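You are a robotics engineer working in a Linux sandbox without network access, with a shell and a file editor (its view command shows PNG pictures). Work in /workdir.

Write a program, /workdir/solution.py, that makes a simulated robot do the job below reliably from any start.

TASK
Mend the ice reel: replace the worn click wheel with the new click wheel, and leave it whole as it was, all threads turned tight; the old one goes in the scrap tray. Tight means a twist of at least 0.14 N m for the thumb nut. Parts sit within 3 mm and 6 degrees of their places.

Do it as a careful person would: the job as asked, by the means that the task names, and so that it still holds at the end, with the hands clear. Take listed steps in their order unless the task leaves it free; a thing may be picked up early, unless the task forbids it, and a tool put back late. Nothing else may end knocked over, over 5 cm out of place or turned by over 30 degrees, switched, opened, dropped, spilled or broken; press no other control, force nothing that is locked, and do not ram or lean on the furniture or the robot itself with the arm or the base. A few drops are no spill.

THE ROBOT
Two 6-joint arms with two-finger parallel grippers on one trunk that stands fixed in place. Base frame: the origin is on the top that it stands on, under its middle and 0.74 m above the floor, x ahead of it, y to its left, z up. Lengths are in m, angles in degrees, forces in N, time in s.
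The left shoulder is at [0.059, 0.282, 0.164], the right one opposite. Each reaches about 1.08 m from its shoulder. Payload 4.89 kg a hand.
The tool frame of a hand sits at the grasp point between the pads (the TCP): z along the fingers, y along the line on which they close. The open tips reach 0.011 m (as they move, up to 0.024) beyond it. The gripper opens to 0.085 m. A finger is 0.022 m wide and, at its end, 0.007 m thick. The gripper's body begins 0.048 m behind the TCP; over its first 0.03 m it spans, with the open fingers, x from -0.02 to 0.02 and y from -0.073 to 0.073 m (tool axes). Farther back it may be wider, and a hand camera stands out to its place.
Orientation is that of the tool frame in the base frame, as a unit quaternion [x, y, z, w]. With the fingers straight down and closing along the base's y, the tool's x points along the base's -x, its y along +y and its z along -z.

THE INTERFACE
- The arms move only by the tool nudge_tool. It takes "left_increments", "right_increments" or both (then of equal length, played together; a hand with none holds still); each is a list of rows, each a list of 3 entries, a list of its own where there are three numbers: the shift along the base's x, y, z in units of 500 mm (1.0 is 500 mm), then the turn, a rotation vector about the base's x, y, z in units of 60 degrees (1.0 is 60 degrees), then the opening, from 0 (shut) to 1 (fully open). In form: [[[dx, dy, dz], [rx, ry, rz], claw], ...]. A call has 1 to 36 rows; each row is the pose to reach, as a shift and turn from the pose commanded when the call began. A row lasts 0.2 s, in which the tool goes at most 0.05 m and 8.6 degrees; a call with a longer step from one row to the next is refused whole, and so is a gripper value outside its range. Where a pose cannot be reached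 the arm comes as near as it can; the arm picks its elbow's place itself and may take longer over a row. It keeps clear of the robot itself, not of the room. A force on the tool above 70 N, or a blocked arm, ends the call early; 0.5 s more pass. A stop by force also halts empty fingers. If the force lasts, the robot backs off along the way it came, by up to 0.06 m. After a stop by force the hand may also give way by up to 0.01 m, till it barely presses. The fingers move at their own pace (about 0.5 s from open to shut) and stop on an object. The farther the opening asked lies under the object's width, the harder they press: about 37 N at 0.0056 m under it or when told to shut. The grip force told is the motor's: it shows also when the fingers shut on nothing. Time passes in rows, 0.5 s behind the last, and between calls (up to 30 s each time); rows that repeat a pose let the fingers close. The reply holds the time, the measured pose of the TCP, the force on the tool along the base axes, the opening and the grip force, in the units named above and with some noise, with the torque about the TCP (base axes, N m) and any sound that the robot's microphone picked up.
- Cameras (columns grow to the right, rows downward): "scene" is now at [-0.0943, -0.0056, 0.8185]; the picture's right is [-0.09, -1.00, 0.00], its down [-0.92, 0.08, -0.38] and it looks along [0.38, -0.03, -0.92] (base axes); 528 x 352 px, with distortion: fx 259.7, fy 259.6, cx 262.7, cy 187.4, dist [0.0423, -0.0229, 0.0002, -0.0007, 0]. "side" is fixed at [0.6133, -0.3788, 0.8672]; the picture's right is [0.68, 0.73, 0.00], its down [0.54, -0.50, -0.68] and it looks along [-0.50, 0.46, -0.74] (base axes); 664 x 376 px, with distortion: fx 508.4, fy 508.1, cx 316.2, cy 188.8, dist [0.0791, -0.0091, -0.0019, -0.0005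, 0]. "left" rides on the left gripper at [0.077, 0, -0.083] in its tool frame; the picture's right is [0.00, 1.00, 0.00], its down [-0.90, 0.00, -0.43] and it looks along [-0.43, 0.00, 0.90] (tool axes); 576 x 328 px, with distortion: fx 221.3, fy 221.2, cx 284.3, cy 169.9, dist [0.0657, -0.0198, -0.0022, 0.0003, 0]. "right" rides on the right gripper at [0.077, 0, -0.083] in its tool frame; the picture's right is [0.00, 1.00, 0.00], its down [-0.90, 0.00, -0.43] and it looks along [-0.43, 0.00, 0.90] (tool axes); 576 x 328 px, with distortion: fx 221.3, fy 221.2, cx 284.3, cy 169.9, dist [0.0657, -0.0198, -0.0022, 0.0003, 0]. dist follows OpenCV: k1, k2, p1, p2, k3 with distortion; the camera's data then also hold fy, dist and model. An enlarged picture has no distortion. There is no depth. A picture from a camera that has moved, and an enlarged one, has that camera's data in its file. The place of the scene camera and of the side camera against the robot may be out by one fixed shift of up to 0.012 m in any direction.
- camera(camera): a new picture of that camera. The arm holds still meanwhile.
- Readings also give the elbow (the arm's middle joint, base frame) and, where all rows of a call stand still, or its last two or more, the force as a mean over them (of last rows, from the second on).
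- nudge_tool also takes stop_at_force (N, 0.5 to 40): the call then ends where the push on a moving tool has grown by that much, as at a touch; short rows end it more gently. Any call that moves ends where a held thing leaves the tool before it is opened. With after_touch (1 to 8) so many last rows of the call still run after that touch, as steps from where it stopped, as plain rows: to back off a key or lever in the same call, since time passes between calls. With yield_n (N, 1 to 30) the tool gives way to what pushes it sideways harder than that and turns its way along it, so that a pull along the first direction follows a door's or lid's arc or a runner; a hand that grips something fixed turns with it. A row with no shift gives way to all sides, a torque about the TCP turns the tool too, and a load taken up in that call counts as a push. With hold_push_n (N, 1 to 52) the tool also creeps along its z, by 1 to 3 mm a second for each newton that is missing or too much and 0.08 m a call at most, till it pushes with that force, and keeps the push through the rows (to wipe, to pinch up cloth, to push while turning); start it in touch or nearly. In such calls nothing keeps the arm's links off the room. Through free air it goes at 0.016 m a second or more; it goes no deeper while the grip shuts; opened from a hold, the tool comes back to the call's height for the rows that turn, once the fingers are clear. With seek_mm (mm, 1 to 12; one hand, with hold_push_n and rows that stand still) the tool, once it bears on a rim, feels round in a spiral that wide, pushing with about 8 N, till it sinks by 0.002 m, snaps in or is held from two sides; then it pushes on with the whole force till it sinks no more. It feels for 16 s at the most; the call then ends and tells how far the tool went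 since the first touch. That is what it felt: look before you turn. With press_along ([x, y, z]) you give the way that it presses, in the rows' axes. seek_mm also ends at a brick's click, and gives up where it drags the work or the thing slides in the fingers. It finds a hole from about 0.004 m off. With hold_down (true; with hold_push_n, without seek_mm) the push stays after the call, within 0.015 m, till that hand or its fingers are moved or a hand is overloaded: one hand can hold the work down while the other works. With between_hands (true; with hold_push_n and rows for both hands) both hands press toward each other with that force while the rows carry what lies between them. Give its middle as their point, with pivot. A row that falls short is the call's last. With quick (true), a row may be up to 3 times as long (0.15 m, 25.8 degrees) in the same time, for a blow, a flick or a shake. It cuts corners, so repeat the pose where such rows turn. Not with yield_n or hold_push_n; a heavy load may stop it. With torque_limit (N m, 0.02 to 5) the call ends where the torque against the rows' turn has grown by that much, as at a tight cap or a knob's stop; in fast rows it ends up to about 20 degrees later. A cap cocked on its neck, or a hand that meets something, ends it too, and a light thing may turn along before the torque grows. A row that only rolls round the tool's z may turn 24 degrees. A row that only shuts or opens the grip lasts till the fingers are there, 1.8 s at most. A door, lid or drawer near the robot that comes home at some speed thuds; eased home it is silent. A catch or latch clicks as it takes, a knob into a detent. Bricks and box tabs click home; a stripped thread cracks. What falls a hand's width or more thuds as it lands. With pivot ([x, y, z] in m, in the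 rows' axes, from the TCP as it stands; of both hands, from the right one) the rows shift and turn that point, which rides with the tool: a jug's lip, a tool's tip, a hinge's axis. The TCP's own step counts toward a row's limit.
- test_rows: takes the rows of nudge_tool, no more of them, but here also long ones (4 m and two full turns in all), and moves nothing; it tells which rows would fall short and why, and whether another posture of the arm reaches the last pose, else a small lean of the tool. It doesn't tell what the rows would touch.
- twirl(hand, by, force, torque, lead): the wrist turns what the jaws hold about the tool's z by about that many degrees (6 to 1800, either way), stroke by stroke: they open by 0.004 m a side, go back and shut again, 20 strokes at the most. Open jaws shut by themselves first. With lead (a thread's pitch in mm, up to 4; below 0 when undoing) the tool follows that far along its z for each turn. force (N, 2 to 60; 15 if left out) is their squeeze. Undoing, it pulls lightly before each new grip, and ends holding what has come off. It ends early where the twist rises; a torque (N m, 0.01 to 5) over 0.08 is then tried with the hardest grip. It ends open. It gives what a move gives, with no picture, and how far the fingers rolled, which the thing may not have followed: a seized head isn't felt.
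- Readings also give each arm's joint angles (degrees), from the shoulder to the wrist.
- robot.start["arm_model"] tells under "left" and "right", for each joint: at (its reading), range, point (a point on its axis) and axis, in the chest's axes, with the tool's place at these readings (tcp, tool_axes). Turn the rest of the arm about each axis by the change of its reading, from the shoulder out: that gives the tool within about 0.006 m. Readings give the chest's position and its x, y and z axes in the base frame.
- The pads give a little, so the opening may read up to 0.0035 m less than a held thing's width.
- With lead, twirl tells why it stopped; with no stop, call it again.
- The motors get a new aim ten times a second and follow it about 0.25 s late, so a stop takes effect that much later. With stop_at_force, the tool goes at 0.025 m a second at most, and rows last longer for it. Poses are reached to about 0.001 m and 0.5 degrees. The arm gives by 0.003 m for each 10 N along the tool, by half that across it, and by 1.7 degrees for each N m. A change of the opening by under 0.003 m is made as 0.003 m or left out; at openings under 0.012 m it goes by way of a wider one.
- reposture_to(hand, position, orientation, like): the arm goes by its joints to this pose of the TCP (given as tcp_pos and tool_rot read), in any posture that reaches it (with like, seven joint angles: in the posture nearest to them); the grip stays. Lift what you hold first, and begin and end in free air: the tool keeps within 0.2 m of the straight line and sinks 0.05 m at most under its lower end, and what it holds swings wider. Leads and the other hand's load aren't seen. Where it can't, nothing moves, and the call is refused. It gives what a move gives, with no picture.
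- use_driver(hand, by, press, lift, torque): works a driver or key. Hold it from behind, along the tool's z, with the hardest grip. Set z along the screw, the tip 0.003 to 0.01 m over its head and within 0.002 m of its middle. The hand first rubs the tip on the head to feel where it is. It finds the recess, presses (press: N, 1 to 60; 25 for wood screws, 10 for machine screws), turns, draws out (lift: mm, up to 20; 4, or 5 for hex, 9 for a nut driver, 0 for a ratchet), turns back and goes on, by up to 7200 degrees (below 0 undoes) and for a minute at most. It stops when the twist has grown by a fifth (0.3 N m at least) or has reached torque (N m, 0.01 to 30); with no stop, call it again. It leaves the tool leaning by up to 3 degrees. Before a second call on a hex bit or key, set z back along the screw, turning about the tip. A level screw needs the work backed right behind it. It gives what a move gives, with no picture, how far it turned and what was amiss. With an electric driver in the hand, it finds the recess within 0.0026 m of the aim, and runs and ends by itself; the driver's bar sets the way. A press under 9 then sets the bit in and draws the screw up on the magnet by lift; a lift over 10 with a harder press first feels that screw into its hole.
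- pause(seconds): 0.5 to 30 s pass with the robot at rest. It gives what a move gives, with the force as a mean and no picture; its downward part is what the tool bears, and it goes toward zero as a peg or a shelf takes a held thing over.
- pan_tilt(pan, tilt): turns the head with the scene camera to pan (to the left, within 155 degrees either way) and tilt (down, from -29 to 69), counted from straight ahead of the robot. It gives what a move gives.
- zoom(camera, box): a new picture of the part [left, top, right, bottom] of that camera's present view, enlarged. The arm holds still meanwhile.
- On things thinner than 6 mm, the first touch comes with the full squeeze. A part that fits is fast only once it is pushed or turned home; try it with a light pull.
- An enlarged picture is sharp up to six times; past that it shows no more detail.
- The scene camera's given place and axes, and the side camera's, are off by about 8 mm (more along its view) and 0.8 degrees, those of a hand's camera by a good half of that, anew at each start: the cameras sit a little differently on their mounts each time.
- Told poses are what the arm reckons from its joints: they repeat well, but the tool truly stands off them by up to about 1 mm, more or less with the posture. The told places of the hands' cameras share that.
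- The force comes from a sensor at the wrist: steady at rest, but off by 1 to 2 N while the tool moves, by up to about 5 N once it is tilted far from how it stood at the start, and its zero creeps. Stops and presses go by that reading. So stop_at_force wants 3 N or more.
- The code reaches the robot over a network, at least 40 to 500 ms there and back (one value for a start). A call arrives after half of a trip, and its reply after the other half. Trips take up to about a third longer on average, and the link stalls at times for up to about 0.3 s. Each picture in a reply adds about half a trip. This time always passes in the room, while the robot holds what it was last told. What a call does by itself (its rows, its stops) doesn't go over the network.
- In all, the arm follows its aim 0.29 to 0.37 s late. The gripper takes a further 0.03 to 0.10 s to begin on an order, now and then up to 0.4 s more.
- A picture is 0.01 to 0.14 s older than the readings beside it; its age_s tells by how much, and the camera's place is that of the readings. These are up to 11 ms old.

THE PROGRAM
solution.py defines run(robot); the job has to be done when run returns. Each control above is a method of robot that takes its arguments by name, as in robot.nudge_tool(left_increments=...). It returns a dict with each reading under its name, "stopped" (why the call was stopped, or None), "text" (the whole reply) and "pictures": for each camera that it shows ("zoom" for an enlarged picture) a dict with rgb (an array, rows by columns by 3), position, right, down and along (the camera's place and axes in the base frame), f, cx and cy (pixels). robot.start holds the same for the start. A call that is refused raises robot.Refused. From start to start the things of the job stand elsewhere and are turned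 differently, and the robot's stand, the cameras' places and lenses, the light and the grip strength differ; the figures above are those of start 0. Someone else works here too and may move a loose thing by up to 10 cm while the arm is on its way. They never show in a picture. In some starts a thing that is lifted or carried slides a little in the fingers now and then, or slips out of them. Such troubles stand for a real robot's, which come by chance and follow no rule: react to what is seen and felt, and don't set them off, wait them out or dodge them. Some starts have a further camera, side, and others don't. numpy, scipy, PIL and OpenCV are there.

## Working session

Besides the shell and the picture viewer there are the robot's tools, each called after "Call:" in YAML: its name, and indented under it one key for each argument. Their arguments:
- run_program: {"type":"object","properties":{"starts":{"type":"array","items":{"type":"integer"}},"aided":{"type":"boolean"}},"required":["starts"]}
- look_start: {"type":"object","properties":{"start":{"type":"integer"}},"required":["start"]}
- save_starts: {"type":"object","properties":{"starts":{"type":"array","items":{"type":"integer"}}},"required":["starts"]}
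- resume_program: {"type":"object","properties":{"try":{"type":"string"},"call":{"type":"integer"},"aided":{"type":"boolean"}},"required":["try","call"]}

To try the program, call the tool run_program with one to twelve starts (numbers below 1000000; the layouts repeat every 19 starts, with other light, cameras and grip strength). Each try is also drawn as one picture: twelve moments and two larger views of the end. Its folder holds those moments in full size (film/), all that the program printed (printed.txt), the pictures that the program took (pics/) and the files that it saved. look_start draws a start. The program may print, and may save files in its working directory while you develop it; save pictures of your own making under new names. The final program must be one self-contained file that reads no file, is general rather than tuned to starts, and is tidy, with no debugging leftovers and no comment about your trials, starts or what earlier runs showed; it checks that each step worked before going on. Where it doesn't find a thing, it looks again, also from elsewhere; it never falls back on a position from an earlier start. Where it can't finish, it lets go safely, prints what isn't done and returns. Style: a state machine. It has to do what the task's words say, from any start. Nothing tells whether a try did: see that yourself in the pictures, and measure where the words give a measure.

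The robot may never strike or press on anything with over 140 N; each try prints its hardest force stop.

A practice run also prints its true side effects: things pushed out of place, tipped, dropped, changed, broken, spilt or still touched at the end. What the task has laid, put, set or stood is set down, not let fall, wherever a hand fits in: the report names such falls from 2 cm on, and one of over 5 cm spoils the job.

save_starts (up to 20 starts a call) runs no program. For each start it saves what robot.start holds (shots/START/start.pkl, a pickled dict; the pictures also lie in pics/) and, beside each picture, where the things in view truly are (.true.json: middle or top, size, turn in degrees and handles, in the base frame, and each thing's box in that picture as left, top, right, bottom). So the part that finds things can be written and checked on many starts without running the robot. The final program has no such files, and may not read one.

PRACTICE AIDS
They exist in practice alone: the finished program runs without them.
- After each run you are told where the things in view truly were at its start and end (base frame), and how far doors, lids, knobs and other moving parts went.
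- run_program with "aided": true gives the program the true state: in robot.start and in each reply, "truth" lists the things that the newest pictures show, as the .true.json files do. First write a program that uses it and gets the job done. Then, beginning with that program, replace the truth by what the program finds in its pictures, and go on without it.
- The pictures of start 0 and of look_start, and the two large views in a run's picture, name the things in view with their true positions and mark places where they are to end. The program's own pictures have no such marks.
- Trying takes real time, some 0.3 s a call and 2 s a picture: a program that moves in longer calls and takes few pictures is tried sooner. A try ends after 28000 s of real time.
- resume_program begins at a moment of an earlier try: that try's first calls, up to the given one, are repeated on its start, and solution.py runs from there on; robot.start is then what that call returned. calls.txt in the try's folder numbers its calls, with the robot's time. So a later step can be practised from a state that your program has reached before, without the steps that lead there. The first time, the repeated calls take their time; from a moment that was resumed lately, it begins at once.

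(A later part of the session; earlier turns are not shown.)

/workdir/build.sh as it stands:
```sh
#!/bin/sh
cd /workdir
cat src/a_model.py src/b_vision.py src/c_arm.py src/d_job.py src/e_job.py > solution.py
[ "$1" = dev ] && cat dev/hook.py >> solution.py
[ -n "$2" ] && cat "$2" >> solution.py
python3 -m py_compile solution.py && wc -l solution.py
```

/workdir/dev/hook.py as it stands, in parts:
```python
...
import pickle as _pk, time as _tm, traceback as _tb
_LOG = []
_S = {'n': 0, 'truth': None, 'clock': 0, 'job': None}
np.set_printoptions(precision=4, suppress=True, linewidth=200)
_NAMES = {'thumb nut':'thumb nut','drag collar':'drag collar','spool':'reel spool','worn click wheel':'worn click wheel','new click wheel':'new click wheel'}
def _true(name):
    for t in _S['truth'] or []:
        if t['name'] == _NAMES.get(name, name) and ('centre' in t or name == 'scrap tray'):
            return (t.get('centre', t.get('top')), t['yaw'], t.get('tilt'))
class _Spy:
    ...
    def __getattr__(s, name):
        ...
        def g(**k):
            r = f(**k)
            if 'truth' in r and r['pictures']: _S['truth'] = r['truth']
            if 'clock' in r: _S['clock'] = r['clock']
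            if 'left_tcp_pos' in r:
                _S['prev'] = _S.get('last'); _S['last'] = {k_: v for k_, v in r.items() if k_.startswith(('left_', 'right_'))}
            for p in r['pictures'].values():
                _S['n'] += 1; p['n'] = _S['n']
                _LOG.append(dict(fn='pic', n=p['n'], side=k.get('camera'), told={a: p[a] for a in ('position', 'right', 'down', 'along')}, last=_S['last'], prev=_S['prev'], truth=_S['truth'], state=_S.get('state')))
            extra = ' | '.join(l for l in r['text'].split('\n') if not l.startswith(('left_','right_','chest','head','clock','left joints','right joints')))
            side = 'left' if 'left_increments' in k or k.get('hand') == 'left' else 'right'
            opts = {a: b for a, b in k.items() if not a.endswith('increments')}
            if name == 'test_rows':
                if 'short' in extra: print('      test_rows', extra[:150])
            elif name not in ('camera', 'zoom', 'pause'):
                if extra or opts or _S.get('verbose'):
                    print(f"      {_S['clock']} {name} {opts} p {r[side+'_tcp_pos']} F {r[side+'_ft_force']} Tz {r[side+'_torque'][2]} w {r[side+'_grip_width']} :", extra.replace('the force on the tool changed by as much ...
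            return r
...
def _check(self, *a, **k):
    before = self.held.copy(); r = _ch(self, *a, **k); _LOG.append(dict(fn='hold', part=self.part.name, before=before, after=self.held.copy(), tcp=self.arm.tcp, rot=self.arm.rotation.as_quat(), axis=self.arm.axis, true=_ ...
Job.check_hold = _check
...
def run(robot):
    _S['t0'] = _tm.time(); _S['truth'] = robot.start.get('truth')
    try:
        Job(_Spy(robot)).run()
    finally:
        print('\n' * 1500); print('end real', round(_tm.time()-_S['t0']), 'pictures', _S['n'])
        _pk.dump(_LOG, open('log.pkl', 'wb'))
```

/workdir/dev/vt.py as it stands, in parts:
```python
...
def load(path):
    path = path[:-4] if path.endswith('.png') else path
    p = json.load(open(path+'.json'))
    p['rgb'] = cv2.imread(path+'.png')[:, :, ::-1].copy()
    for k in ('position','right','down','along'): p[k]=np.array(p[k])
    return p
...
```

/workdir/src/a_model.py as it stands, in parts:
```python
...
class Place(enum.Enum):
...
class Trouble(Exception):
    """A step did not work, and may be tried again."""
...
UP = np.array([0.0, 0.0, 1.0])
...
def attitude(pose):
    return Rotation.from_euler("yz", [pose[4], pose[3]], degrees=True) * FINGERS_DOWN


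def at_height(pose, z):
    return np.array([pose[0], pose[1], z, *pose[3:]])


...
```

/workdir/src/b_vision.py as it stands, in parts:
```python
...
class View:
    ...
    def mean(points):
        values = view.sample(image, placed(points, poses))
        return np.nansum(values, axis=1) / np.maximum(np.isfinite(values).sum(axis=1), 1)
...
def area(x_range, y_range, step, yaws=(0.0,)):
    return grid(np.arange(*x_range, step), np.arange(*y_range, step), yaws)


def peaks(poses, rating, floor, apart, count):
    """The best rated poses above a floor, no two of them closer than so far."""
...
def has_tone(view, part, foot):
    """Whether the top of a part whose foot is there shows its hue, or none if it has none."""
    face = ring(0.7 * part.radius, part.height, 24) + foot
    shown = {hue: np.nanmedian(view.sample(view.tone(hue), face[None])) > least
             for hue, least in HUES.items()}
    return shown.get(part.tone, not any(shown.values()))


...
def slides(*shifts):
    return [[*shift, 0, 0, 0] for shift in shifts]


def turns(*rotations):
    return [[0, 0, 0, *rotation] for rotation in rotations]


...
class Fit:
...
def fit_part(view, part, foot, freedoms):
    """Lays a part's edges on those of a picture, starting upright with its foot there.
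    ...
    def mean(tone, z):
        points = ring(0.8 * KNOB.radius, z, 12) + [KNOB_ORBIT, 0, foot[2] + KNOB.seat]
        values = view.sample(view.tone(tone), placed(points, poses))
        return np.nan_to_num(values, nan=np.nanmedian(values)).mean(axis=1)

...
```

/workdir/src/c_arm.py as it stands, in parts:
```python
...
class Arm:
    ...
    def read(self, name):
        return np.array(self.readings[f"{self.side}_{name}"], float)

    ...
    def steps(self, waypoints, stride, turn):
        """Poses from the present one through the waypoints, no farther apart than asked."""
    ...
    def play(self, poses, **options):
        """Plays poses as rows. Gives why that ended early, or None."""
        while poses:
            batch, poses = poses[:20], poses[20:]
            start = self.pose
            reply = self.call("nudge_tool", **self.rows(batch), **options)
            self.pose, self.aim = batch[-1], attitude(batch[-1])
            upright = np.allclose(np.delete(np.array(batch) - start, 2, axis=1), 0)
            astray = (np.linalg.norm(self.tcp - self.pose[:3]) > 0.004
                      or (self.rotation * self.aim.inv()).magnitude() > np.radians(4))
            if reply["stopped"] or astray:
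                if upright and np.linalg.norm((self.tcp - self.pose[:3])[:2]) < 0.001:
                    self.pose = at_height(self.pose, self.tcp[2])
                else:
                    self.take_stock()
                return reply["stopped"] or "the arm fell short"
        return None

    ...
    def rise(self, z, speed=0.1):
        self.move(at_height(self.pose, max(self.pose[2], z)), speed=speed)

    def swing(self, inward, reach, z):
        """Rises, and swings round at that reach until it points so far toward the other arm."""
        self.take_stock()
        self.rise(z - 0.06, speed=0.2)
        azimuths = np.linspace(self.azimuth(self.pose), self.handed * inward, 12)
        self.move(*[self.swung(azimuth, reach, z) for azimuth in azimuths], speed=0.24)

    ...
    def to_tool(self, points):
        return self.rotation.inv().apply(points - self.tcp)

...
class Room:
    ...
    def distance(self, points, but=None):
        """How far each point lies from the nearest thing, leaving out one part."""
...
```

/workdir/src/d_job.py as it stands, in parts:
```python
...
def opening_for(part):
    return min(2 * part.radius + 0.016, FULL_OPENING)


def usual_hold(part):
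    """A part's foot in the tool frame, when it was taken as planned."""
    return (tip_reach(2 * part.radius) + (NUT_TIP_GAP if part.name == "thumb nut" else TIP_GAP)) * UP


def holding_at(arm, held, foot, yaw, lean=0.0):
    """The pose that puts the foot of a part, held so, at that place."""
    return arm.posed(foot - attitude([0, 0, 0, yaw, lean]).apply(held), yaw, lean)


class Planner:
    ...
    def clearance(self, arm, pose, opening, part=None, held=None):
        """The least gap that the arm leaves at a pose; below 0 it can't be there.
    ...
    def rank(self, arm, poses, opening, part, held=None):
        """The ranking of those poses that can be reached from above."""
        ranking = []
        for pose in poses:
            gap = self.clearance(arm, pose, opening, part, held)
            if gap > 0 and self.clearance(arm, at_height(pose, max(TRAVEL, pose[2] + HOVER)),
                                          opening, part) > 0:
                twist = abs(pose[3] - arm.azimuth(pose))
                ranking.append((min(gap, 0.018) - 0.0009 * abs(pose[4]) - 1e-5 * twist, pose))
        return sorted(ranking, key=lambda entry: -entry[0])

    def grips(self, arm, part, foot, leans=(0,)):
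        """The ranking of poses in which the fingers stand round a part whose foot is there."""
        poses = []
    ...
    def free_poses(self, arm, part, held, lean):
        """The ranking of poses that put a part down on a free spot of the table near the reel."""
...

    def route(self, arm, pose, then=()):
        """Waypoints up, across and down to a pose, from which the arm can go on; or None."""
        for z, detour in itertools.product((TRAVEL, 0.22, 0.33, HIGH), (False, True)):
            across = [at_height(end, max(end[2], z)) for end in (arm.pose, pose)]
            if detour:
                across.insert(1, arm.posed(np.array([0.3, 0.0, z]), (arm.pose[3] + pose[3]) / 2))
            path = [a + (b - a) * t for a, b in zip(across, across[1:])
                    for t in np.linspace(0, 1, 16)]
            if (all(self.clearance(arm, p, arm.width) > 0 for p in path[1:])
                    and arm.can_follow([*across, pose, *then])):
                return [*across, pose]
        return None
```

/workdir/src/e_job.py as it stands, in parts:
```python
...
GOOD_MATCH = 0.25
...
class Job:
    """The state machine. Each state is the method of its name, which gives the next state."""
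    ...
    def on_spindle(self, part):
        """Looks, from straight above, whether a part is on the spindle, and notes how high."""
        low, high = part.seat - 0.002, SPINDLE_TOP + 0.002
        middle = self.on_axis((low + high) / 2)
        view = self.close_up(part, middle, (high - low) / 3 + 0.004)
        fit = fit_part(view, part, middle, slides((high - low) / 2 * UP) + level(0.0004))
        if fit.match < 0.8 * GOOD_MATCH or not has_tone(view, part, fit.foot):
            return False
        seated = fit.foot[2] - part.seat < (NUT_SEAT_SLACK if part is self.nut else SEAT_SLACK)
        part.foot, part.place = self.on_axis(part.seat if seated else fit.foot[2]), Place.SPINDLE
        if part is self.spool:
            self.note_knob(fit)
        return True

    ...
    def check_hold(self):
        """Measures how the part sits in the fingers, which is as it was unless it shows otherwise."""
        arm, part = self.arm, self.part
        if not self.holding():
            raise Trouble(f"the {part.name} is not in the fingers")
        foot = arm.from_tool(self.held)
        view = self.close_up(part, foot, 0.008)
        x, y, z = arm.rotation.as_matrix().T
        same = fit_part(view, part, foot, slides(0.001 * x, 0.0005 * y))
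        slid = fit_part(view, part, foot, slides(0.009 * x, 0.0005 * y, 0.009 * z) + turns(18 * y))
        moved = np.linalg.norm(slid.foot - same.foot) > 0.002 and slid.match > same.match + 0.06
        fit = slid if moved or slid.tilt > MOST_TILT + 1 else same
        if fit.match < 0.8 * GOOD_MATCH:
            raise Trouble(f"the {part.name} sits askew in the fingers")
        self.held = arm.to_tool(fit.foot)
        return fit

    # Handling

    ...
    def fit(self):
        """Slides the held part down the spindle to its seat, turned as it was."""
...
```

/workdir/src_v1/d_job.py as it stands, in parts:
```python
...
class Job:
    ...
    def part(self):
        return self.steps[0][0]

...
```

```bash
cd /workdir && c() { cut -c1-215 | sed 's/nudge_tool //'; }; echo 14; awk '/fit new click wheel \[left\]/,/lift new click wheel \[right\]/' runs/014_start14/printed.txt | c | grep -v has_tone | head -60; echo 15; awk '/grasp new click wheel/,/lift new click wheel/' runs/014_start15/printed.txt | c | grep -v has_tone| head -24;  echo 17; awk '/grasp thumb nut/,/lift thumb nut/' runs/014_start17/printed.txt | c | grep -v has_tone| head -24
```

```text
14
== 448.6 fit new click wheel [left] real 497
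      450.4 {} p [0.344, 0.0039, 0.1498] F [0.6, 0.0, -0.1] Tz -0.02 w 0.0 : stopped in row 4 (left hand): the held thing left the tool; the commanded pose is now the measured one
fit: a move ended early (stopped in row 4 (left hand): the held thing left the tool; the commanded pose is now the measured one)
== 450.4 recover new click wheel [left] real 499
== 455.1 locate new click wheel [left] real 503
    fit_part #30 new click wheel mid [0.2804 0.0203 0.0781] tilt 0.0 spin -4.7 m 0.21 true ([0.346, 0.0, 0.005], 150.0, 0)
== 460.6 grasp new click wheel [left] real 509
    approach left [  0.2805   0.0205   0.0974 -45.       0.    ] of 22 merit 0.0180
    fit_part #31 new click wheel mid [0.28   0.0204 0.0887] tilt 0.0 spin -9.8 m 0.19 true ([0.346, 0.0, 0.005], 150.0, 0)
== 468.2 locate new click wheel [left] real 516
    fit_part #32 new click wheel mid [0.2805 0.0201 0.088 ] tilt 0.0 spin 0.3 m 0.15 true ([0.346, 0.0, 0.005], 150.0, 0)
    fit_part #34 new click wheel mid [ 0.3464 -0.0001  0.005 ] tilt 0.0 spin 6.4 m 0.51 true ([0.346, 0.0, 0.005], 150.0, 0)
    fit_part #34 new click wheel mid [ 0.3464 -0.0001  0.005 ] tilt 0.0 spin 6.4 m 0.52 true ([0.346, 0.0, 0.005], 150.0, 0)
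== 484.3 grasp new click wheel [left] real 533
    approach left [ 0.3464 -0.0001  0.0243 15.      0.    ] of 34 merit 0.0112
    fit_part #35 new click wheel mid [ 0.3412 -0.0057  0.005 ] tilt 0.0 spin 7.5 m 0.11 true ([0.377, -0.055, 0.005], 154.0, 0)
== 494.0 locate new click wheel [left] real 542
    fit_part #36 new click wheel mid [0.2801 0.0207 0.0782] tilt 0.0 spin 9.5 m 0.16 true ([0.377, -0.055, 0.005], 154.0, 0)
    fit_part #38 new click wheel mid [ 0.3767 -0.0546  0.005 ] tilt 0.0 spin 10.5 m 0.61 true ([0.377, -0.055, 0.005], 154.0, 0)
    fit_part #38 new click wheel mid [ 0.3767 -0.0546  0.005 ] tilt 0.0 spin 10.5 m 0.61 true ([0.377, -0.055, 0.005], 154.0, 0)
== 507.1 grasp new click wheel [left] real 559
    approach right [ 0.3767 -0.0546  0.0243 30.      0.    ] of 114 merit 0.0180
    fit_part #39 new click wheel mid [ 0.3764 -0.0549  0.005 ] tilt 0.0 spin 11.2 m 0.60 true ([0.377, -0.055, 0.005], 154.0, 0)
    fit_part #39 new click wheel mid [ 0.3764 -0.0549  0.005 ] tilt 0.0 spin 11.2 m 0.60 true ([0.377, -0.055, 0.005], 154.0, 0)
      545.4 {'stop_at_force': 5.0} p [0.3758, -0.0545, 0.0247] F [0.0, 0.3, 0.8] Tz 0.01 w 0.054 : 
== 547.4 lift new click wheel [right] real 594
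15
== 430.6 grasp new click wheel [left] real 471
    approach left [  0.3117  -0.1794   0.0243 -90.       0.    ] of 92 merit 0.0057
    fit_part #29 new click wheel mid [ 0.3113 -0.1774  0.005 ] tilt 0.0 spin 7.4 m 0.64 true ([0.311, -0.178, 0.005], 151.0, 0)
    fit_part #29 new click wheel mid [ 0.3113 -0.1774  0.005 ] tilt 0.0 spin 7.4 m 0.64 true ([0.311, -0.178, 0.005], 151.0, 0)
      442.3 {'stop_at_force': 5.0} p [0.3112, -0.1774, 0.0242] F [-0.7, -0.5, 0.1] Tz 0.0 w 0.054 : 
grasp: the fingers did not shut on the new click wheel
== 444.5 recover new click wheel [left] real 486
== 450.8 locate new click wheel [left] real 491
    fit_part #30 new click wheel mid [0.3298 0.0195 0.079 ] tilt 0.0 spin 12.0 m 0.16 true ([0.372, -0.195, 0.005], 148.0, 0)
    fit_part #32 new click wheel mid [ 0.3172 -0.3284  0.009 ] tilt 0.0 spin 3.7 m 0.49 true ([0.372, -0.195, 0.005], 148.0, 0)
    fit_part #32 new click wheel mid [ 0.3172 -0.3284  0.009 ] tilt 0.0 spin 3.8 m 0.49 true ([0.372, -0.195, 0.005], 148.0, 0)
    fit_part #33 new click wheel mid [ 0.3715 -0.1958  0.005 ] tilt 0.0 spin 4.7 m 0.61 true ([0.372, -0.195, 0.005], 148.0, 0)
    fit_part #33 new click wheel mid [ 0.3715 -0.1958  0.005 ] tilt 0.0 spin 4.5 m 0.61 true ([0.372, -0.195, 0.005], 148.0, 0)
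== 465.1 grasp new click wheel [left] real 508
    approach left [  0.3715  -0.1958   0.0243 -45.       0.    ] of 101 merit 0.0133
    fit_part #34 new click wheel mid [ 0.372  -0.1953  0.005 ] tilt 0.0 spin 4.7 m 0.59 true ([0.372, -0.195, 0.005], 148.0, 0)
    fit_part #34 new click wheel mid [ 0.3721 -0.1953  0.005 ] tilt 0.0 spin 4.7 m 0.58 true ([0.372, -0.195, 0.005], 148.0, 0)
      478.3 {'stop_at_force': 5.0} p [0.3724, -0.1959, 0.0244] F [-0.5, 0.0, 0.9] Tz 0.0 w 0.0545 : 
== 480.3 lift new click wheel [left] real 523
17
== 600.7 grasp thumb nut [left] real 653
    approach left [  0.225    0.0148   0.0271 -45.       0.    ] of 121 merit 0.0179
    fit_part #38 thumb nut mid [0.2284 0.0185 0.008 ] tilt 0.0 spin 0.0 m 0.05 true ([0.247, 0.083, 0.008], -108.0, 0)
== 609.4 locate thumb nut [left] real 662
    fit_part #39 thumb nut mid [0.33   0.0198 0.0907] tilt 0.0 spin 0.0 m 0.13 true ([0.247, 0.083, 0.008], -108.0, 0)
    fit_part #41 thumb nut mid [0.3394 0.0477 0.008 ] tilt 0.0 spin 0.0 m 0.12 true ([0.247, 0.083, 0.008], -108.0, 0)
    fit_part #41 thumb nut mid [0.3316 0.0509 0.008 ] tilt 0.0 spin 0.0 m 0.11 true ([0.247, 0.083, 0.008], -108.0, 0)
    fit_part #42 thumb nut mid [0.2475 0.0829 0.008 ] tilt 0.0 spin 0.0 m 0.44 true ([0.247, 0.083, 0.008], -108.0, 0)
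    fit_part #42 thumb nut mid [0.2475 0.0829 0.008 ] tilt 0.0 spin 0.0 m 0.44 true ([0.247, 0.083, 0.008], -108.0, 0)
== 622.2 grasp thumb nut [left] real 678
    approach left [0.2475 0.0829 0.0271 0.     0.    ] of 135 merit 0.0176
    fit_part #43 thumb nut mid [0.2474 0.0829 0.008 ] tilt 0.0 spin 0.0 m 0.40 true ([0.247, 0.083, 0.008], -108.0, 0)
    fit_part #43 thumb nut mid [0.2474 0.0829 0.008 ] tilt 0.0 spin 0.0 m 0.40 true ([0.247, 0.083, 0.008], -108.0, 0)
      639.0 {'stop_at_force': 5.0} p [0.2473, 0.0829, 0.0269] F [-0.5, -0.1, 0.1] Tz 0.0 w 0.0433 : 
== 641.3 lift thumb nut [left] real 693
```

```bash
cd /workdir && c() { cut -c1-215 | sed 's/nudge_tool //'; }; echo 16; awk '/grasp spool/,/recover spool/' runs/014_start16/printed.txt | c | head -14; grep -E "find_(rod|leaflet)|mount" runs/014_start16/printed.txt | c; for s in 3 4 14 15; do echo $s; awk '/ fit drag collar/,/grasp thumb/' runs/014_start$s/printed.txt | c | grep -v has_tone; done
```

```text
16
== 367.2 grasp spool [left] real 388
    approach left [  0.2301   0.0198   0.0728 -45.       0.    ] of 22 merit 0.0088
    fit_part #24 spool mid [0.2303 0.0194 0.0626] tilt 0.0 spin 0.0 m 0.58 true ([0.23, 0.02, 0.069], -90.0, 0)
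    has_tone #24 spool True
    fit_part #24 crank knob mid [ 0.23   -0.0031  0.0796] tilt 0.0 spin 0.0 m 0.28 true None
    knob_heading #24 -90.64335979694718 true ([0.23, 0.02, 0.069], -90.0, 0)
      377.4 {'stop_at_force': 5.0} p [0.2301, 0.0197, 0.0728] F [-0.6, 0.5, 0.3] Tz -0.01 w 0.0739 : 
== 379.6 lift spool [left] real 400
      382.8 {'stop_at_force': 30.0} p [0.2306, 0.0198, 0.1187] F [-0.7, 1.0, -0.9] Tz -0.02 w 0.0578 : 
== 382.8 set_aside spool [left] real 404
set_aside: the place is out of reach
== 382.8 recover spool [left] real 404
    find_leaflet #1 [ 0.4826  0.1286 -2.3125] true ([0.474, 0.135, 0.133], -92.0, 0)
    find_rod #2 [  0.238   0.019 -91.25 ]
    mount [ 0.0008 -0.0025 -0.0057 -0.003  -0.0075  0.0113] axis [0.2301 0.02   0.052 ] misfit 0.06
    mount [0.0007 0.0005 0.0025 0.001  0.0012 0.0065] axis [0.2301 0.0198 0.052 ] misfit 0.06
    find_leaflet #17 [ 0.4744  0.1349 -1.5625] true ([0.474, 0.135, 0.133], -92.0, 0)
    find_rod #18 [  0.2298   0.0225 -90.25  ]
3
== 506.0 fit drag collar [left] real 570
    fit_part #36 drag collar mid [ 0.3301 -0.0296  0.1173] tilt 0.0 spin 0.0 m 0.45 true ([0.33, -0.031, 0.117], -105.0, 0)
    fit_part #36 drag collar mid [ 0.3302 -0.0305  0.1163] tilt 0.0 spin 0.0 m 0.49 true ([0.33, -0.031, 0.117], -105.0, 0)
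    hold mm [-0.1 -0.  25.1] -> [ 0.3  0.1 25.1] w 0.0281
      518.5 {'stop_at_force': 10.0} p [0.3297, -0.03, 0.1094] F [-0.9, 2.1, 0.7] Tz 0.02 w 0.0281 : 
      519.8 {'stop_at_force': 8.0} p [0.3296, -0.0295, 0.1073] F [-2.1, -0.5, -0.8] Tz -0.01 w 0.0281 : stopped in row 3 (left hand): touch
      521.2 {'stop_at_force': 6.0} p [0.3297, -0.0294, 0.1069] F [-1.9, -0.5, 0.2] Tz -0.01 w 0.0281 : stopped in row 4 (left hand): touch
      527.6 {'hold_push_n': 10, 'seek_mm': 2} p [0.3298, -0.0284, 0.0993] F [-1.1, -1.3, 1.0] Tz 0.01 w 0.0281 : the left tool went since the first touch: [0.0001, 0.0012, -0.0001] | stopped in row 2 (lef
      529.2 {'stop_at_force': 6.0} p [0.33, -0.0284, 0.0993] F [-1.1, -1.1, 0.4] Tz 0.01 w 0.0281 : stopped in row 5 (left hand): touch
    fit_part #37 drag collar mid [ 0.3301 -0.0291  0.0792] tilt 0.0 spin 0.0 m 0.50 true ([0.33, -0.03, 0.079], -104.0, 0)
== 533.8 grasp thumb nut [left] real 614
4
== 508.9 fit drag collar [left] real 576
    fit_part #36 drag collar mid [0.2306 0.0197 0.1174] tilt 0.0 spin 0.0 m 0.52 true ([0.23, 0.019, 0.117], -86.0, 0)
    fit_part #36 drag collar mid [0.2306 0.0192 0.1168] tilt 0.3 spin 0.0 m 0.52 true ([0.23, 0.019, 0.117], -86.0, 0)
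    hold mm [ 0.2 -0.  24.9] -> [ 0.5  0.3 24.9] w 0.0272
      519.0 {'stop_at_force': 10.0} p [0.23, 0.0194, 0.1175] F [-0.8, 1.6, 1.1] Tz 0.0 w 0.0269 : stopped in row 12 (left hand): touch
      525.9 {'hold_push_n': 8, 'seek_mm': 4} p [0.2301, 0.0204, 0.0986] F [-0.7, 0.4, 1.7] Tz 0.0 w 0.0269 : the left tool went since the first touch: [0.0001, 0.0006, -0.0001] | stopped in row 2 (left ha
      527.5 {'stop_at_force': 6.0} p [0.23, 0.0205, 0.0986] F [-0.8, 0.5, 1.5] Tz -0.01 w 0.0269 : stopped in row 5 (left hand): touch
    fit_part #37 drag collar mid [0.2299 0.0201 0.0787] tilt 0.0 spin 0.0 m 0.47 true ([0.23, 0.02, 0.079], -87.0, 0)
== 532.1 grasp thumb nut [left] real 618
14
== 625.7 fit drag collar [right] real 685
    fit_part #46 drag collar mid [0.2797 0.0199 0.1176] tilt 0.0 spin 0.0 m 0.47 true ([0.28, 0.02, 0.117], -45.0, 0)
    fit_part #46 drag collar mid [0.2797 0.0202 0.1172] tilt 0.0 spin -0.0 m 0.48 true ([0.28, 0.02, 0.117], -45.0, 0)
    hold mm [-0.   0.  25.1] -> [-0.1  0.  25.1] w 0.0276
      635.2 {'stop_at_force': 10.0} p [0.2797, 0.0202, 0.1095] F [-0.4, -0.3, 0.8] Tz 0.0 w 0.0276 : 
      636.7 {'stop_at_force': 8.0} p [0.2796, 0.0199, 0.1068] F [-0.7, -0.8, 0.4] Tz 0.0 w 0.0276 : stopped in row 3 (right hand): touch
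      638.3 {'stop_at_force': 6.0} p [0.2796, 0.0199, 0.1069] F [0.0, -0.4, 0.9] Tz 0.0 w 0.0276 : stopped in row 5 (right hand): touch
      644.8 {'hold_push_n': 10, 'seek_mm': 2} p [0.2791, 0.0187, 0.0992] F [0.3, 0.4, 0.8] Tz -0.01 w 0.0276 : the right tool went since the first touch: [-0.0004, -0.0012, -0.0002] | stopped in row 2 (ri
      646.5 {'stop_at_force': 6.0} p [0.2792, 0.0188, 0.0992] F [0.0, -0.2, 0.4] Tz 0.01 w 0.0276 : stopped in row 5 (right hand): touch
    fit_part #47 drag collar mid [0.2792 0.0198 0.0791] tilt 0.0 spin 0.0 m 0.49 true ([0.28, 0.02, 0.079], -46.0, 0)
== 651.4 grasp thumb nut [right] real 721
15
== 552.0 fit drag collar [left] real 615
    fit_part #41 drag collar mid [0.3306 0.0202 0.1171] tilt 0.0 spin 0.0 m 0.48 true ([0.33, 0.019, 0.117], -75.0, 0)
    fit_part #41 drag collar mid [0.3307 0.0198 0.1165] tilt 0.7 spin 0.0 m 0.54 true ([0.33, 0.019, 0.117], -75.0, 0)
    hold mm [ 0.4  0.  24.8] -> [ 1.2  0.2 24.8] w 0.0281
      563.0 {'stop_at_force': 10.0} p [0.3301, 0.0187, 0.1175] F [-1.0, 0.4, -0.6] Tz 0.01 w 0.0281 : stopped in row 12 (left hand): touch
      569.4 {'hold_push_n': 8, 'seek_mm': 4} p [0.3298, 0.0197, 0.0987] F [0.7, -0.7, 0.5] Tz -0.01 w 0.0281 : the left tool went since the first touch: [-0.0005, 0.0009, 0.0] | stopped in row 2 (left han
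      571.0 {'stop_at_force': 6.0} p [0.3303, 0.0195, 0.0987] F [-0.4, -0.5, 0.8] Tz 0.0 w 0.0281 : stopped in row 5 (left hand): touch
    fit_part #42 drag collar mid [0.3299 0.0205 0.0794] tilt 0.0 spin 0.0 m 0.50 true ([0.33, 0.02, 0.079], -76.0, 0)
== 575.8 grasp thumb nut [left] real 650
```

```bash
cd /workdir && cat > dev/off.py <<'EOF'
# offline planner with a stub robot
import pickle, numpy as np, sys
src=''.join(open(f'/workdir/src/{f}.py').read() for f in ('a_model','b_vision','c_arm','d_job','e_job'))
exec(src)
np.set_printoptions(precision=4, suppress=True, linewidth=200)
class Stub:
    class Refused(Exception): pass
    def __init__(s,n): s.start=pickle.load(open(f'/workdir/shots/{n}/start.pkl','rb'))
    def test_rows(s,**k): return {'text':''}
def setup(n, rod, leaflet, tray, new):
    j=Job(Stub(n)); r=j.room; r.rod=np.array(rod,float); r.leaflet=np.array(leaflet,float); r.tray=np.array(tray,float); r.knob=r.rod[2]
    for p in j.parts[:4]: p.foot,p.place=at_height(r.rod,p.seat),Place.SPINDLE
    j.new.foot,j.new.place=np.array([*new,0.]),Place.TABLE
    for a in j.arms: a.axis=at_height(r.rod,0.052)
    j.arm=j.arms[1]
    return j
def put(arm,pose,width):
    arm.pose=np.array(pose,float); arm.aim=attitude(arm.pose); arm.readings[arm.side+'_grip_width']=width
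EOF
cat > dev/t6.py <<'EOF'
exec(open('/workdir/dev/off.py').read())
j=setup(16,(0.23,0.02,-90),(0.4744,0.1349,-1.56),(0.22,-0.32,90),(0.324,0.04))
j.nut.foot,j.nut.place=np.array([.315,-.121,0]),Place.TABLE
j.collar.foot,j.collar.place=np.array([.36,-.195,0]),Place.TABLE
j.spool.place=Place.HAND
a=j.arm; put(a,[0.2301,0.0198,0.1187,-45,0],0.0578)
r=j.planner.free_poses(a,j.spool,usual_hold(j.spool),0)
print(len(r), r[:3])
print([round(j.planner.clearance(a,at_height(a.pose,z),a.width),4) for z in (0.12,0.15,0.22,0.33)])
EOF
python3 dev/t6.py
cat > dev/t7.py <<'EOF'
import pickle,glob,numpy as np
from scipy.spatial.transform import Rotation
np.set_printoptions(precision=2, suppress=True, linewidth=200)
H={'thumb nut':.016,'drag collar':.011,'spool':.034,'new click wheel':.01}
R={}
for d in sorted(glob.glob('/workdir/runs/014_*')):
    for e in pickle.load(open(d+'/log.pkl','rb')):
        if e['fn']!='hold' or not e['true']: continue
        rot=Rotation.from_quat(e['rot']); ax=e['axis'].copy(); tax=np.round(ax,2); tax[2]=ax[2]
        true=np.array(e['true'][0])-[0,0,H[e['part']]/2]-tax
        est=[e['tcp']+rot.apply(e['before']), e['fits'][0][0], e['fits'][1][0]]
        R.setdefault(e['part'],[]).append([rot.inv().apply(x-ax-true)*1000 for x in est])
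for k,v in R.items():
    v=np.array(v); print(k,len(v))
    for i,n in enumerate(('prior','same','slid')): print('  ',n,'mean',v[:,i].mean(0),'rms',np.sqrt((v[:,i]**2).mean(0)),'max',np.abs(v[:,i]).max(0))
EOF
python3 dev/t7.py
```

```text
0 []
[np.float64(0.0257), np.float64(0.0443), np.float64(0.1042), np.float64(0.1042)]
new click wheel 11
   prior mean [-0.07 -0.15 -0.02] rms [0.48 0.22 0.29] max [1.06 0.43 0.5 ]
   same mean [-0.19 -0.02 -0.02] rms [0.49 0.19 0.29] max [1.07 0.3  0.5 ]
   slid mean [ 0.43 -0.01 -0.76] rms [0.75 0.2  0.88] max [1.1  0.32 1.52]
spool 11
   prior mean [-0.1  -0.12 -0.51] rms [0.37 0.35 1.21] max [0.66 0.8  3.9 ]
   same mean [ 0.05  0.04 -0.51] rms [0.49 0.45 1.21] max [1.01 0.95 3.9 ]
   slid mean [-0.26 -0.02  0.16] rms [0.56 0.42 0.41] max [1.09 0.94 0.66]
drag collar 11
   prior mean [ 0.4  -0.05 -0.49] rms [0.5  0.22 0.55] max [0.99 0.44 1.  ]
   same mean [ 0.54  0.04 -0.49] rms [0.69 0.24 0.55] max [1.21 0.46 1.  ]
   slid mean [ 0.26  0.05 -0.05] rms [0.62 0.25 0.65] max [1.6  0.47 1.78]
thumb nut 11
   prior mean [0.21 0.04 0.45] rms [0.34 0.34 1.07] max [0.6  0.53 2.8 ]
   same mean [-0.21  0.07  0.45] rms [0.45 0.5  1.07] max [1.06 0.84 2.8 ]
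   slid mean [ 0.06  0.13 -0.09] rms [0.56 0.48 0.53] max [1.22 0.81 0.98]
```

```bash
cd /workdir && cat >> dev/t6.py <<'EOF'
P=j.planner; part=j.spool; held=usual_hold(part)
spots = area((0.15, 0.5), (-0.3, 0.3), 0.015)
free = np.min([j.room.distance(spots + z * UP, part) for z in (0.005, 0.03)], axis=0)
for other in j.arms: free = np.minimum(free, np.linalg.norm((spots - other.shoulder)[:, :2], axis=1) - 0.28)
merit = (np.minimum(free - part.radius, 0.055)- 0.08 * np.linalg.norm((spots - j.room.rod)[:, :2], axis=1))
for k in np.argsort(-merit)[:24:3]:
    print(spots[k], round(merit[k],4), max(P.clearance(a,holding_at(a,held,spots[k],yaw),opening_for(part),part,held) for yaw in range(0,360,30)))
print([x.shoulder for x in j.arms])
EOF
python3 dev/t6.py
```

```text
0 []
[np.float64(0.0257), np.float64(0.0443), np.float64(0.1042), np.float64(0.1042)]
[ 0.465 -0.165  0.   ] 0.0311 -0.03537702005913325
[ 0.465 -0.195  0.   ] 0.0295 -0.040626003789414285
[ 0.465 -0.21   0.   ] 0.0287 -0.0431334847530866
[ 0.495 -0.165  0.   ] 0.0284 -0.05700447832500943
[ 0.45 -0.24  0.  ] 0.0278 -0.03711982492564316
[ 0.465 -0.24   0.   ] 0.027 -0.04792909289856736
[ 0.45  -0.255  0.   ] 0.0268 -0.0393930512195916
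[ 0.48 -0.24  0.  ] 0.0261 -0.05878321950789625
[array([ 0.0598, -0.42  ,  0.164 ]), array([0.0598, 0.42  , 0.164 ])]
```

```bash
cd /workdir && grep -l "left the tool" runs/*/printed.txt; for f in $(grep -l "left the tool" runs/01[01]*/printed.txt); do grep -B7 -A6 "left the tool" $f | cut -c1-200 | head -24; done; grep -n -B3 -A2 "left the tool" runs/014_start14/calls.txt | cut -c1-420
```

```text
runs/010_start2/printed.txt
runs/014_start14/printed.txt
      573.8 nudge_tool {'stop_at_force': 6.0} p [0.2298, 0.0206, 0.0662] F [-0.2, 0.2, 0.3] Tz -0.01 w 0.0378 : stopped in row 4 (left hand): touch
    fit_rims #43 new click wheel mid [0.2304 0.0212 0.047 ] tilt 0.0 m 0.17 true ([0.23, 0.02, 0.047], 32.0, 0)
== 577.9 grasp spool [left] real 551
    approach left [  0.4045  -0.2396   0.0208 -45.       0.    ] of 92 merit 0.0179
    fit_rims #44 spool mid [ 0.4045 -0.2401  0.011 ] tilt 0.0 m 0.64 true ([0.404, -0.241, 0.017], -105.0, 0)
      590.9 nudge_tool {'stop_at_force': 5.0} p [0.4042, -0.2394, 0.0212] F [-0.2, 0.2, 0.0] Tz 0.0 w 0.0742 : 
== 594.6 fit spool [left] real 565
      596.7 nudge_tool {} p [0.3512, -0.1601, 0.1505] F [0.0, 0.2, 0.0] Tz 0.0 w 0.0 : stopped in row 6 (left hand): the held thing left the tool; the commanded pose is now the measured one
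fit: a move ended early (stopped in row 6 (left hand): the held thing left the tool; the commanded pose is now the measured one)
== 596.7 recover spool [left] real 567
== 600.2 locate spool [left] real 569
    fit_rims #47 spool mid [ 0.4011 -0.2308  0.011 ] tilt 0.0 m 0.44 true ([0.4, -0.231, 0.017], -85.0, 0)
== 605.1 grasp spool [left] real 577
    approach left [  0.4011  -0.2308   0.0208 -45.       0.    ] of 91 merit 0.0179
    fit_rims #48 spool mid [ 0.4002 -0.2296  0.011 ] tilt 0.0 m 0.64 true ([0.4, -0.231, 0.017], -85.0, 0)
```

```bash
cd /workdir && python3 - <<'EOF'
p='src/e_job.py'; s=open(p).read()
old=s[s.index('        same = fit_part(view, part, foot, slides(0.001 * x'):s.index('        return fit\n\n    # Handling')]
new='''        fit = fit_part(view, part, foot, slides(0.009 * x, 0.0005 * y, 0.009 * z) + turns(18 * y))
        if fit.match < GOOD_MATCH:
            raise Trouble(f"the {part.name} sits askew in the fingers")
        if np.linalg.norm(fit.foot - foot) > 0.002:
            self.held = arm.to_tool(fit.foot)
'''
s=s.replace(old,new)
s=s.replace("if fit.match < 0.8 * GOOD_MATCH or not has_tone(view, part, fit.foot):","if fit.match < GOOD_MATCH or not has_tone(view, part, fit.foot):")
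open(p,'w').write(s)

p='src/d_job.py'; s=open(p).read()
old=s[s.index("        ranking = []\n        for k in np.argsort(-merit)"):s.index("    def route(")]
new='''        ranking = []
        for spot in peaks(spots, merit, -0.03, 0.04, 40):
            poses = [holding_at(arm, held, spot, yaw, lean) for yaw in range(0, 360, 30)]
            bonus = 0.5 * merit[(spots == spot).all(axis=1)][0]
            ranking += [(m + bonus, pose)
                        for m, pose in self.rank(arm, poses, opening_for(part), part, held)[:3]]
            if len(ranking) >= 18:
                break
        return sorted(ranking, key=lambda entry: -entry[0])

'''
s=s.replace(old,new)
open(p,'w').write(s)

p='src/c_arm.py'; s=open(p).read()
s=s.replace("""        self.rise(z - 0.06, speed=0.2)
        azimuths""","""        if self.pose[2] < z - 0.06:         # as far as the arm reaches
            self.play(self.steps([at_height(self.pose, z - 0.06)], 0.04, 8.0))
        azimuths""")
open(p,'w').write(s)

p='dev/hook.py'; s=open(p).read()
s=s.replace("_LOG = []\n","""_LOG = []
_F = open('dev.txt', 'w'); _print = print; _MSG = []
def print(*a, **k):
    _print(*a, file=_F, flush=True)
    t = ' '.join(map(str, a))
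    if not t.startswith((' ', '==')) and t not in _MSG and len(_MSG) < 8: _MSG.append(t); _print(t[:110])
""",1)
s=s.replace("print('\\n' * 1500); print('end real',","print('== end real',")
s=s.replace("fits=[e['r'] for e in _LOG if e['fn']=='fit_part'][-2:]","fits=[e['r'] for e in _LOG if e['fn']=='fit_part'][-1:]")
open(p,'w').write(s)
EOF
cat > dev/ov.sh <<'EOF'
#!/bin/bash
# overview of deviations from the plain sequence
for d in /workdir/runs/$1_*; do echo "--- $(basename $d) $(grep -c seek_mm $d/dev.txt) seeks; $(grep -E '^== end' $d/dev.txt)"; 
grep -E "^(==|[a-zA-Z_]+)" $d/dev.txt | grep -v "== end" | sed -E 's/^== [0-9.]+ //; s/ real [0-9]+//; s/ \[left\]//; s/ \[right\]/(R)/; s/ (thumb|drag|click)//g; s/ wheel//; s/ \(stopped.*\)//' | tr '\n' ';' | sed -E 's/survey nut\(R\);calibrate nut\(R\);calibrate nut\(R\);survey nut;/S /; s/unscrew nut;lift nut;set_aside nut;/N /; s/grasp collar;lift collar;set_aside collar;/C /; s/grasp spool;lift spool;set_aside spool;/P /; s/grasp worn;lift worn;scrap worn;/W /; s/grasp new;lift new;fit new;/w /; s/grasp spool;lift spool;fit spool;/p /; s/grasp collar;lift collar;fit collar;/c /; s/grasp nut;lift nut;start_thread nut;tighten nut;/n /; s/inspect ;The reel is mended, and its nut is tight with/OK/' | cut -c1-${2:-700}; echo; done
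EOF
chmod +x dev/ov.sh; python3 dev/t6.py | head -1 | cut -c1-300; python3 - <<'EOF'
import pickle,glob,numpy as np
# match statistics for true and false fits
H={'thumb nut':.016,'drag collar':.011,'spool':.034,'new click wheel':.01,'worn click wheel':.01}
T={};F={}
for d in sorted(glob.glob('/workdir/runs/014_*')):
    for e in pickle.load(open(d+'/log.pkl','rb')):
        if e['fn']!='fit_part' or e['a'][0] not in H: continue
        n=e['a'][0]; t=[t for t in e['truth'] or [] if t['name']=={'spool':'reel spool'}.get(n,n) and 'centre' in t]
        if not t: continue
        err=np.linalg.norm(e['r'][0]+[0,0,H[n]/2]-t[0]['centre'])
        if e['state']=='calibrate': continue
        (T if err<0.004 else F).setdefault(n,[]).append(round(e['r'][3],2))
for n in T: print(n,'true',len(T[n]),sorted(T[n])[:6],'false',sorted(F.get(n,[]))[-6:])
EOF
./build.sh dev
```

```text
19 [(np.float64(0.024422569666856467), array([  0.15  ,  -0.09  ,   0.0208, -90.    ,   0.    ])), (np.float64(0.024247467695992245), array([  0.315 ,   0.12  ,   0.0208, -30.    ,   0.    ])), (np.float64(0.023281256154722867), array([  0.315 ,   0.195 ,   0.0208, -30.    ,   0.    ]))]
new click wheel true 87 [0.39, 0.42, 0.42, 0.43, 0.43, 0.43] false [0.19, 0.21, 0.49, 0.49, 0.61, 0.61]
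thumb nut true 104 [0.15, 0.16, 0.3, 0.3, 0.34, 0.34] false [0.12, 0.12, 0.13, 0.15, 0.16, 0.16]
drag collar true 91 [0.39, 0.43, 0.44, 0.44, 0.44, 0.45] false []
spool true 88 [0.44, 0.46, 0.49, 0.5, 0.5, 0.5] false [0.08]
worn click wheel true 73 [0.31, 0.32, 0.33, 0.33, 0.33, 0.33] false []
1634 solution.py
```

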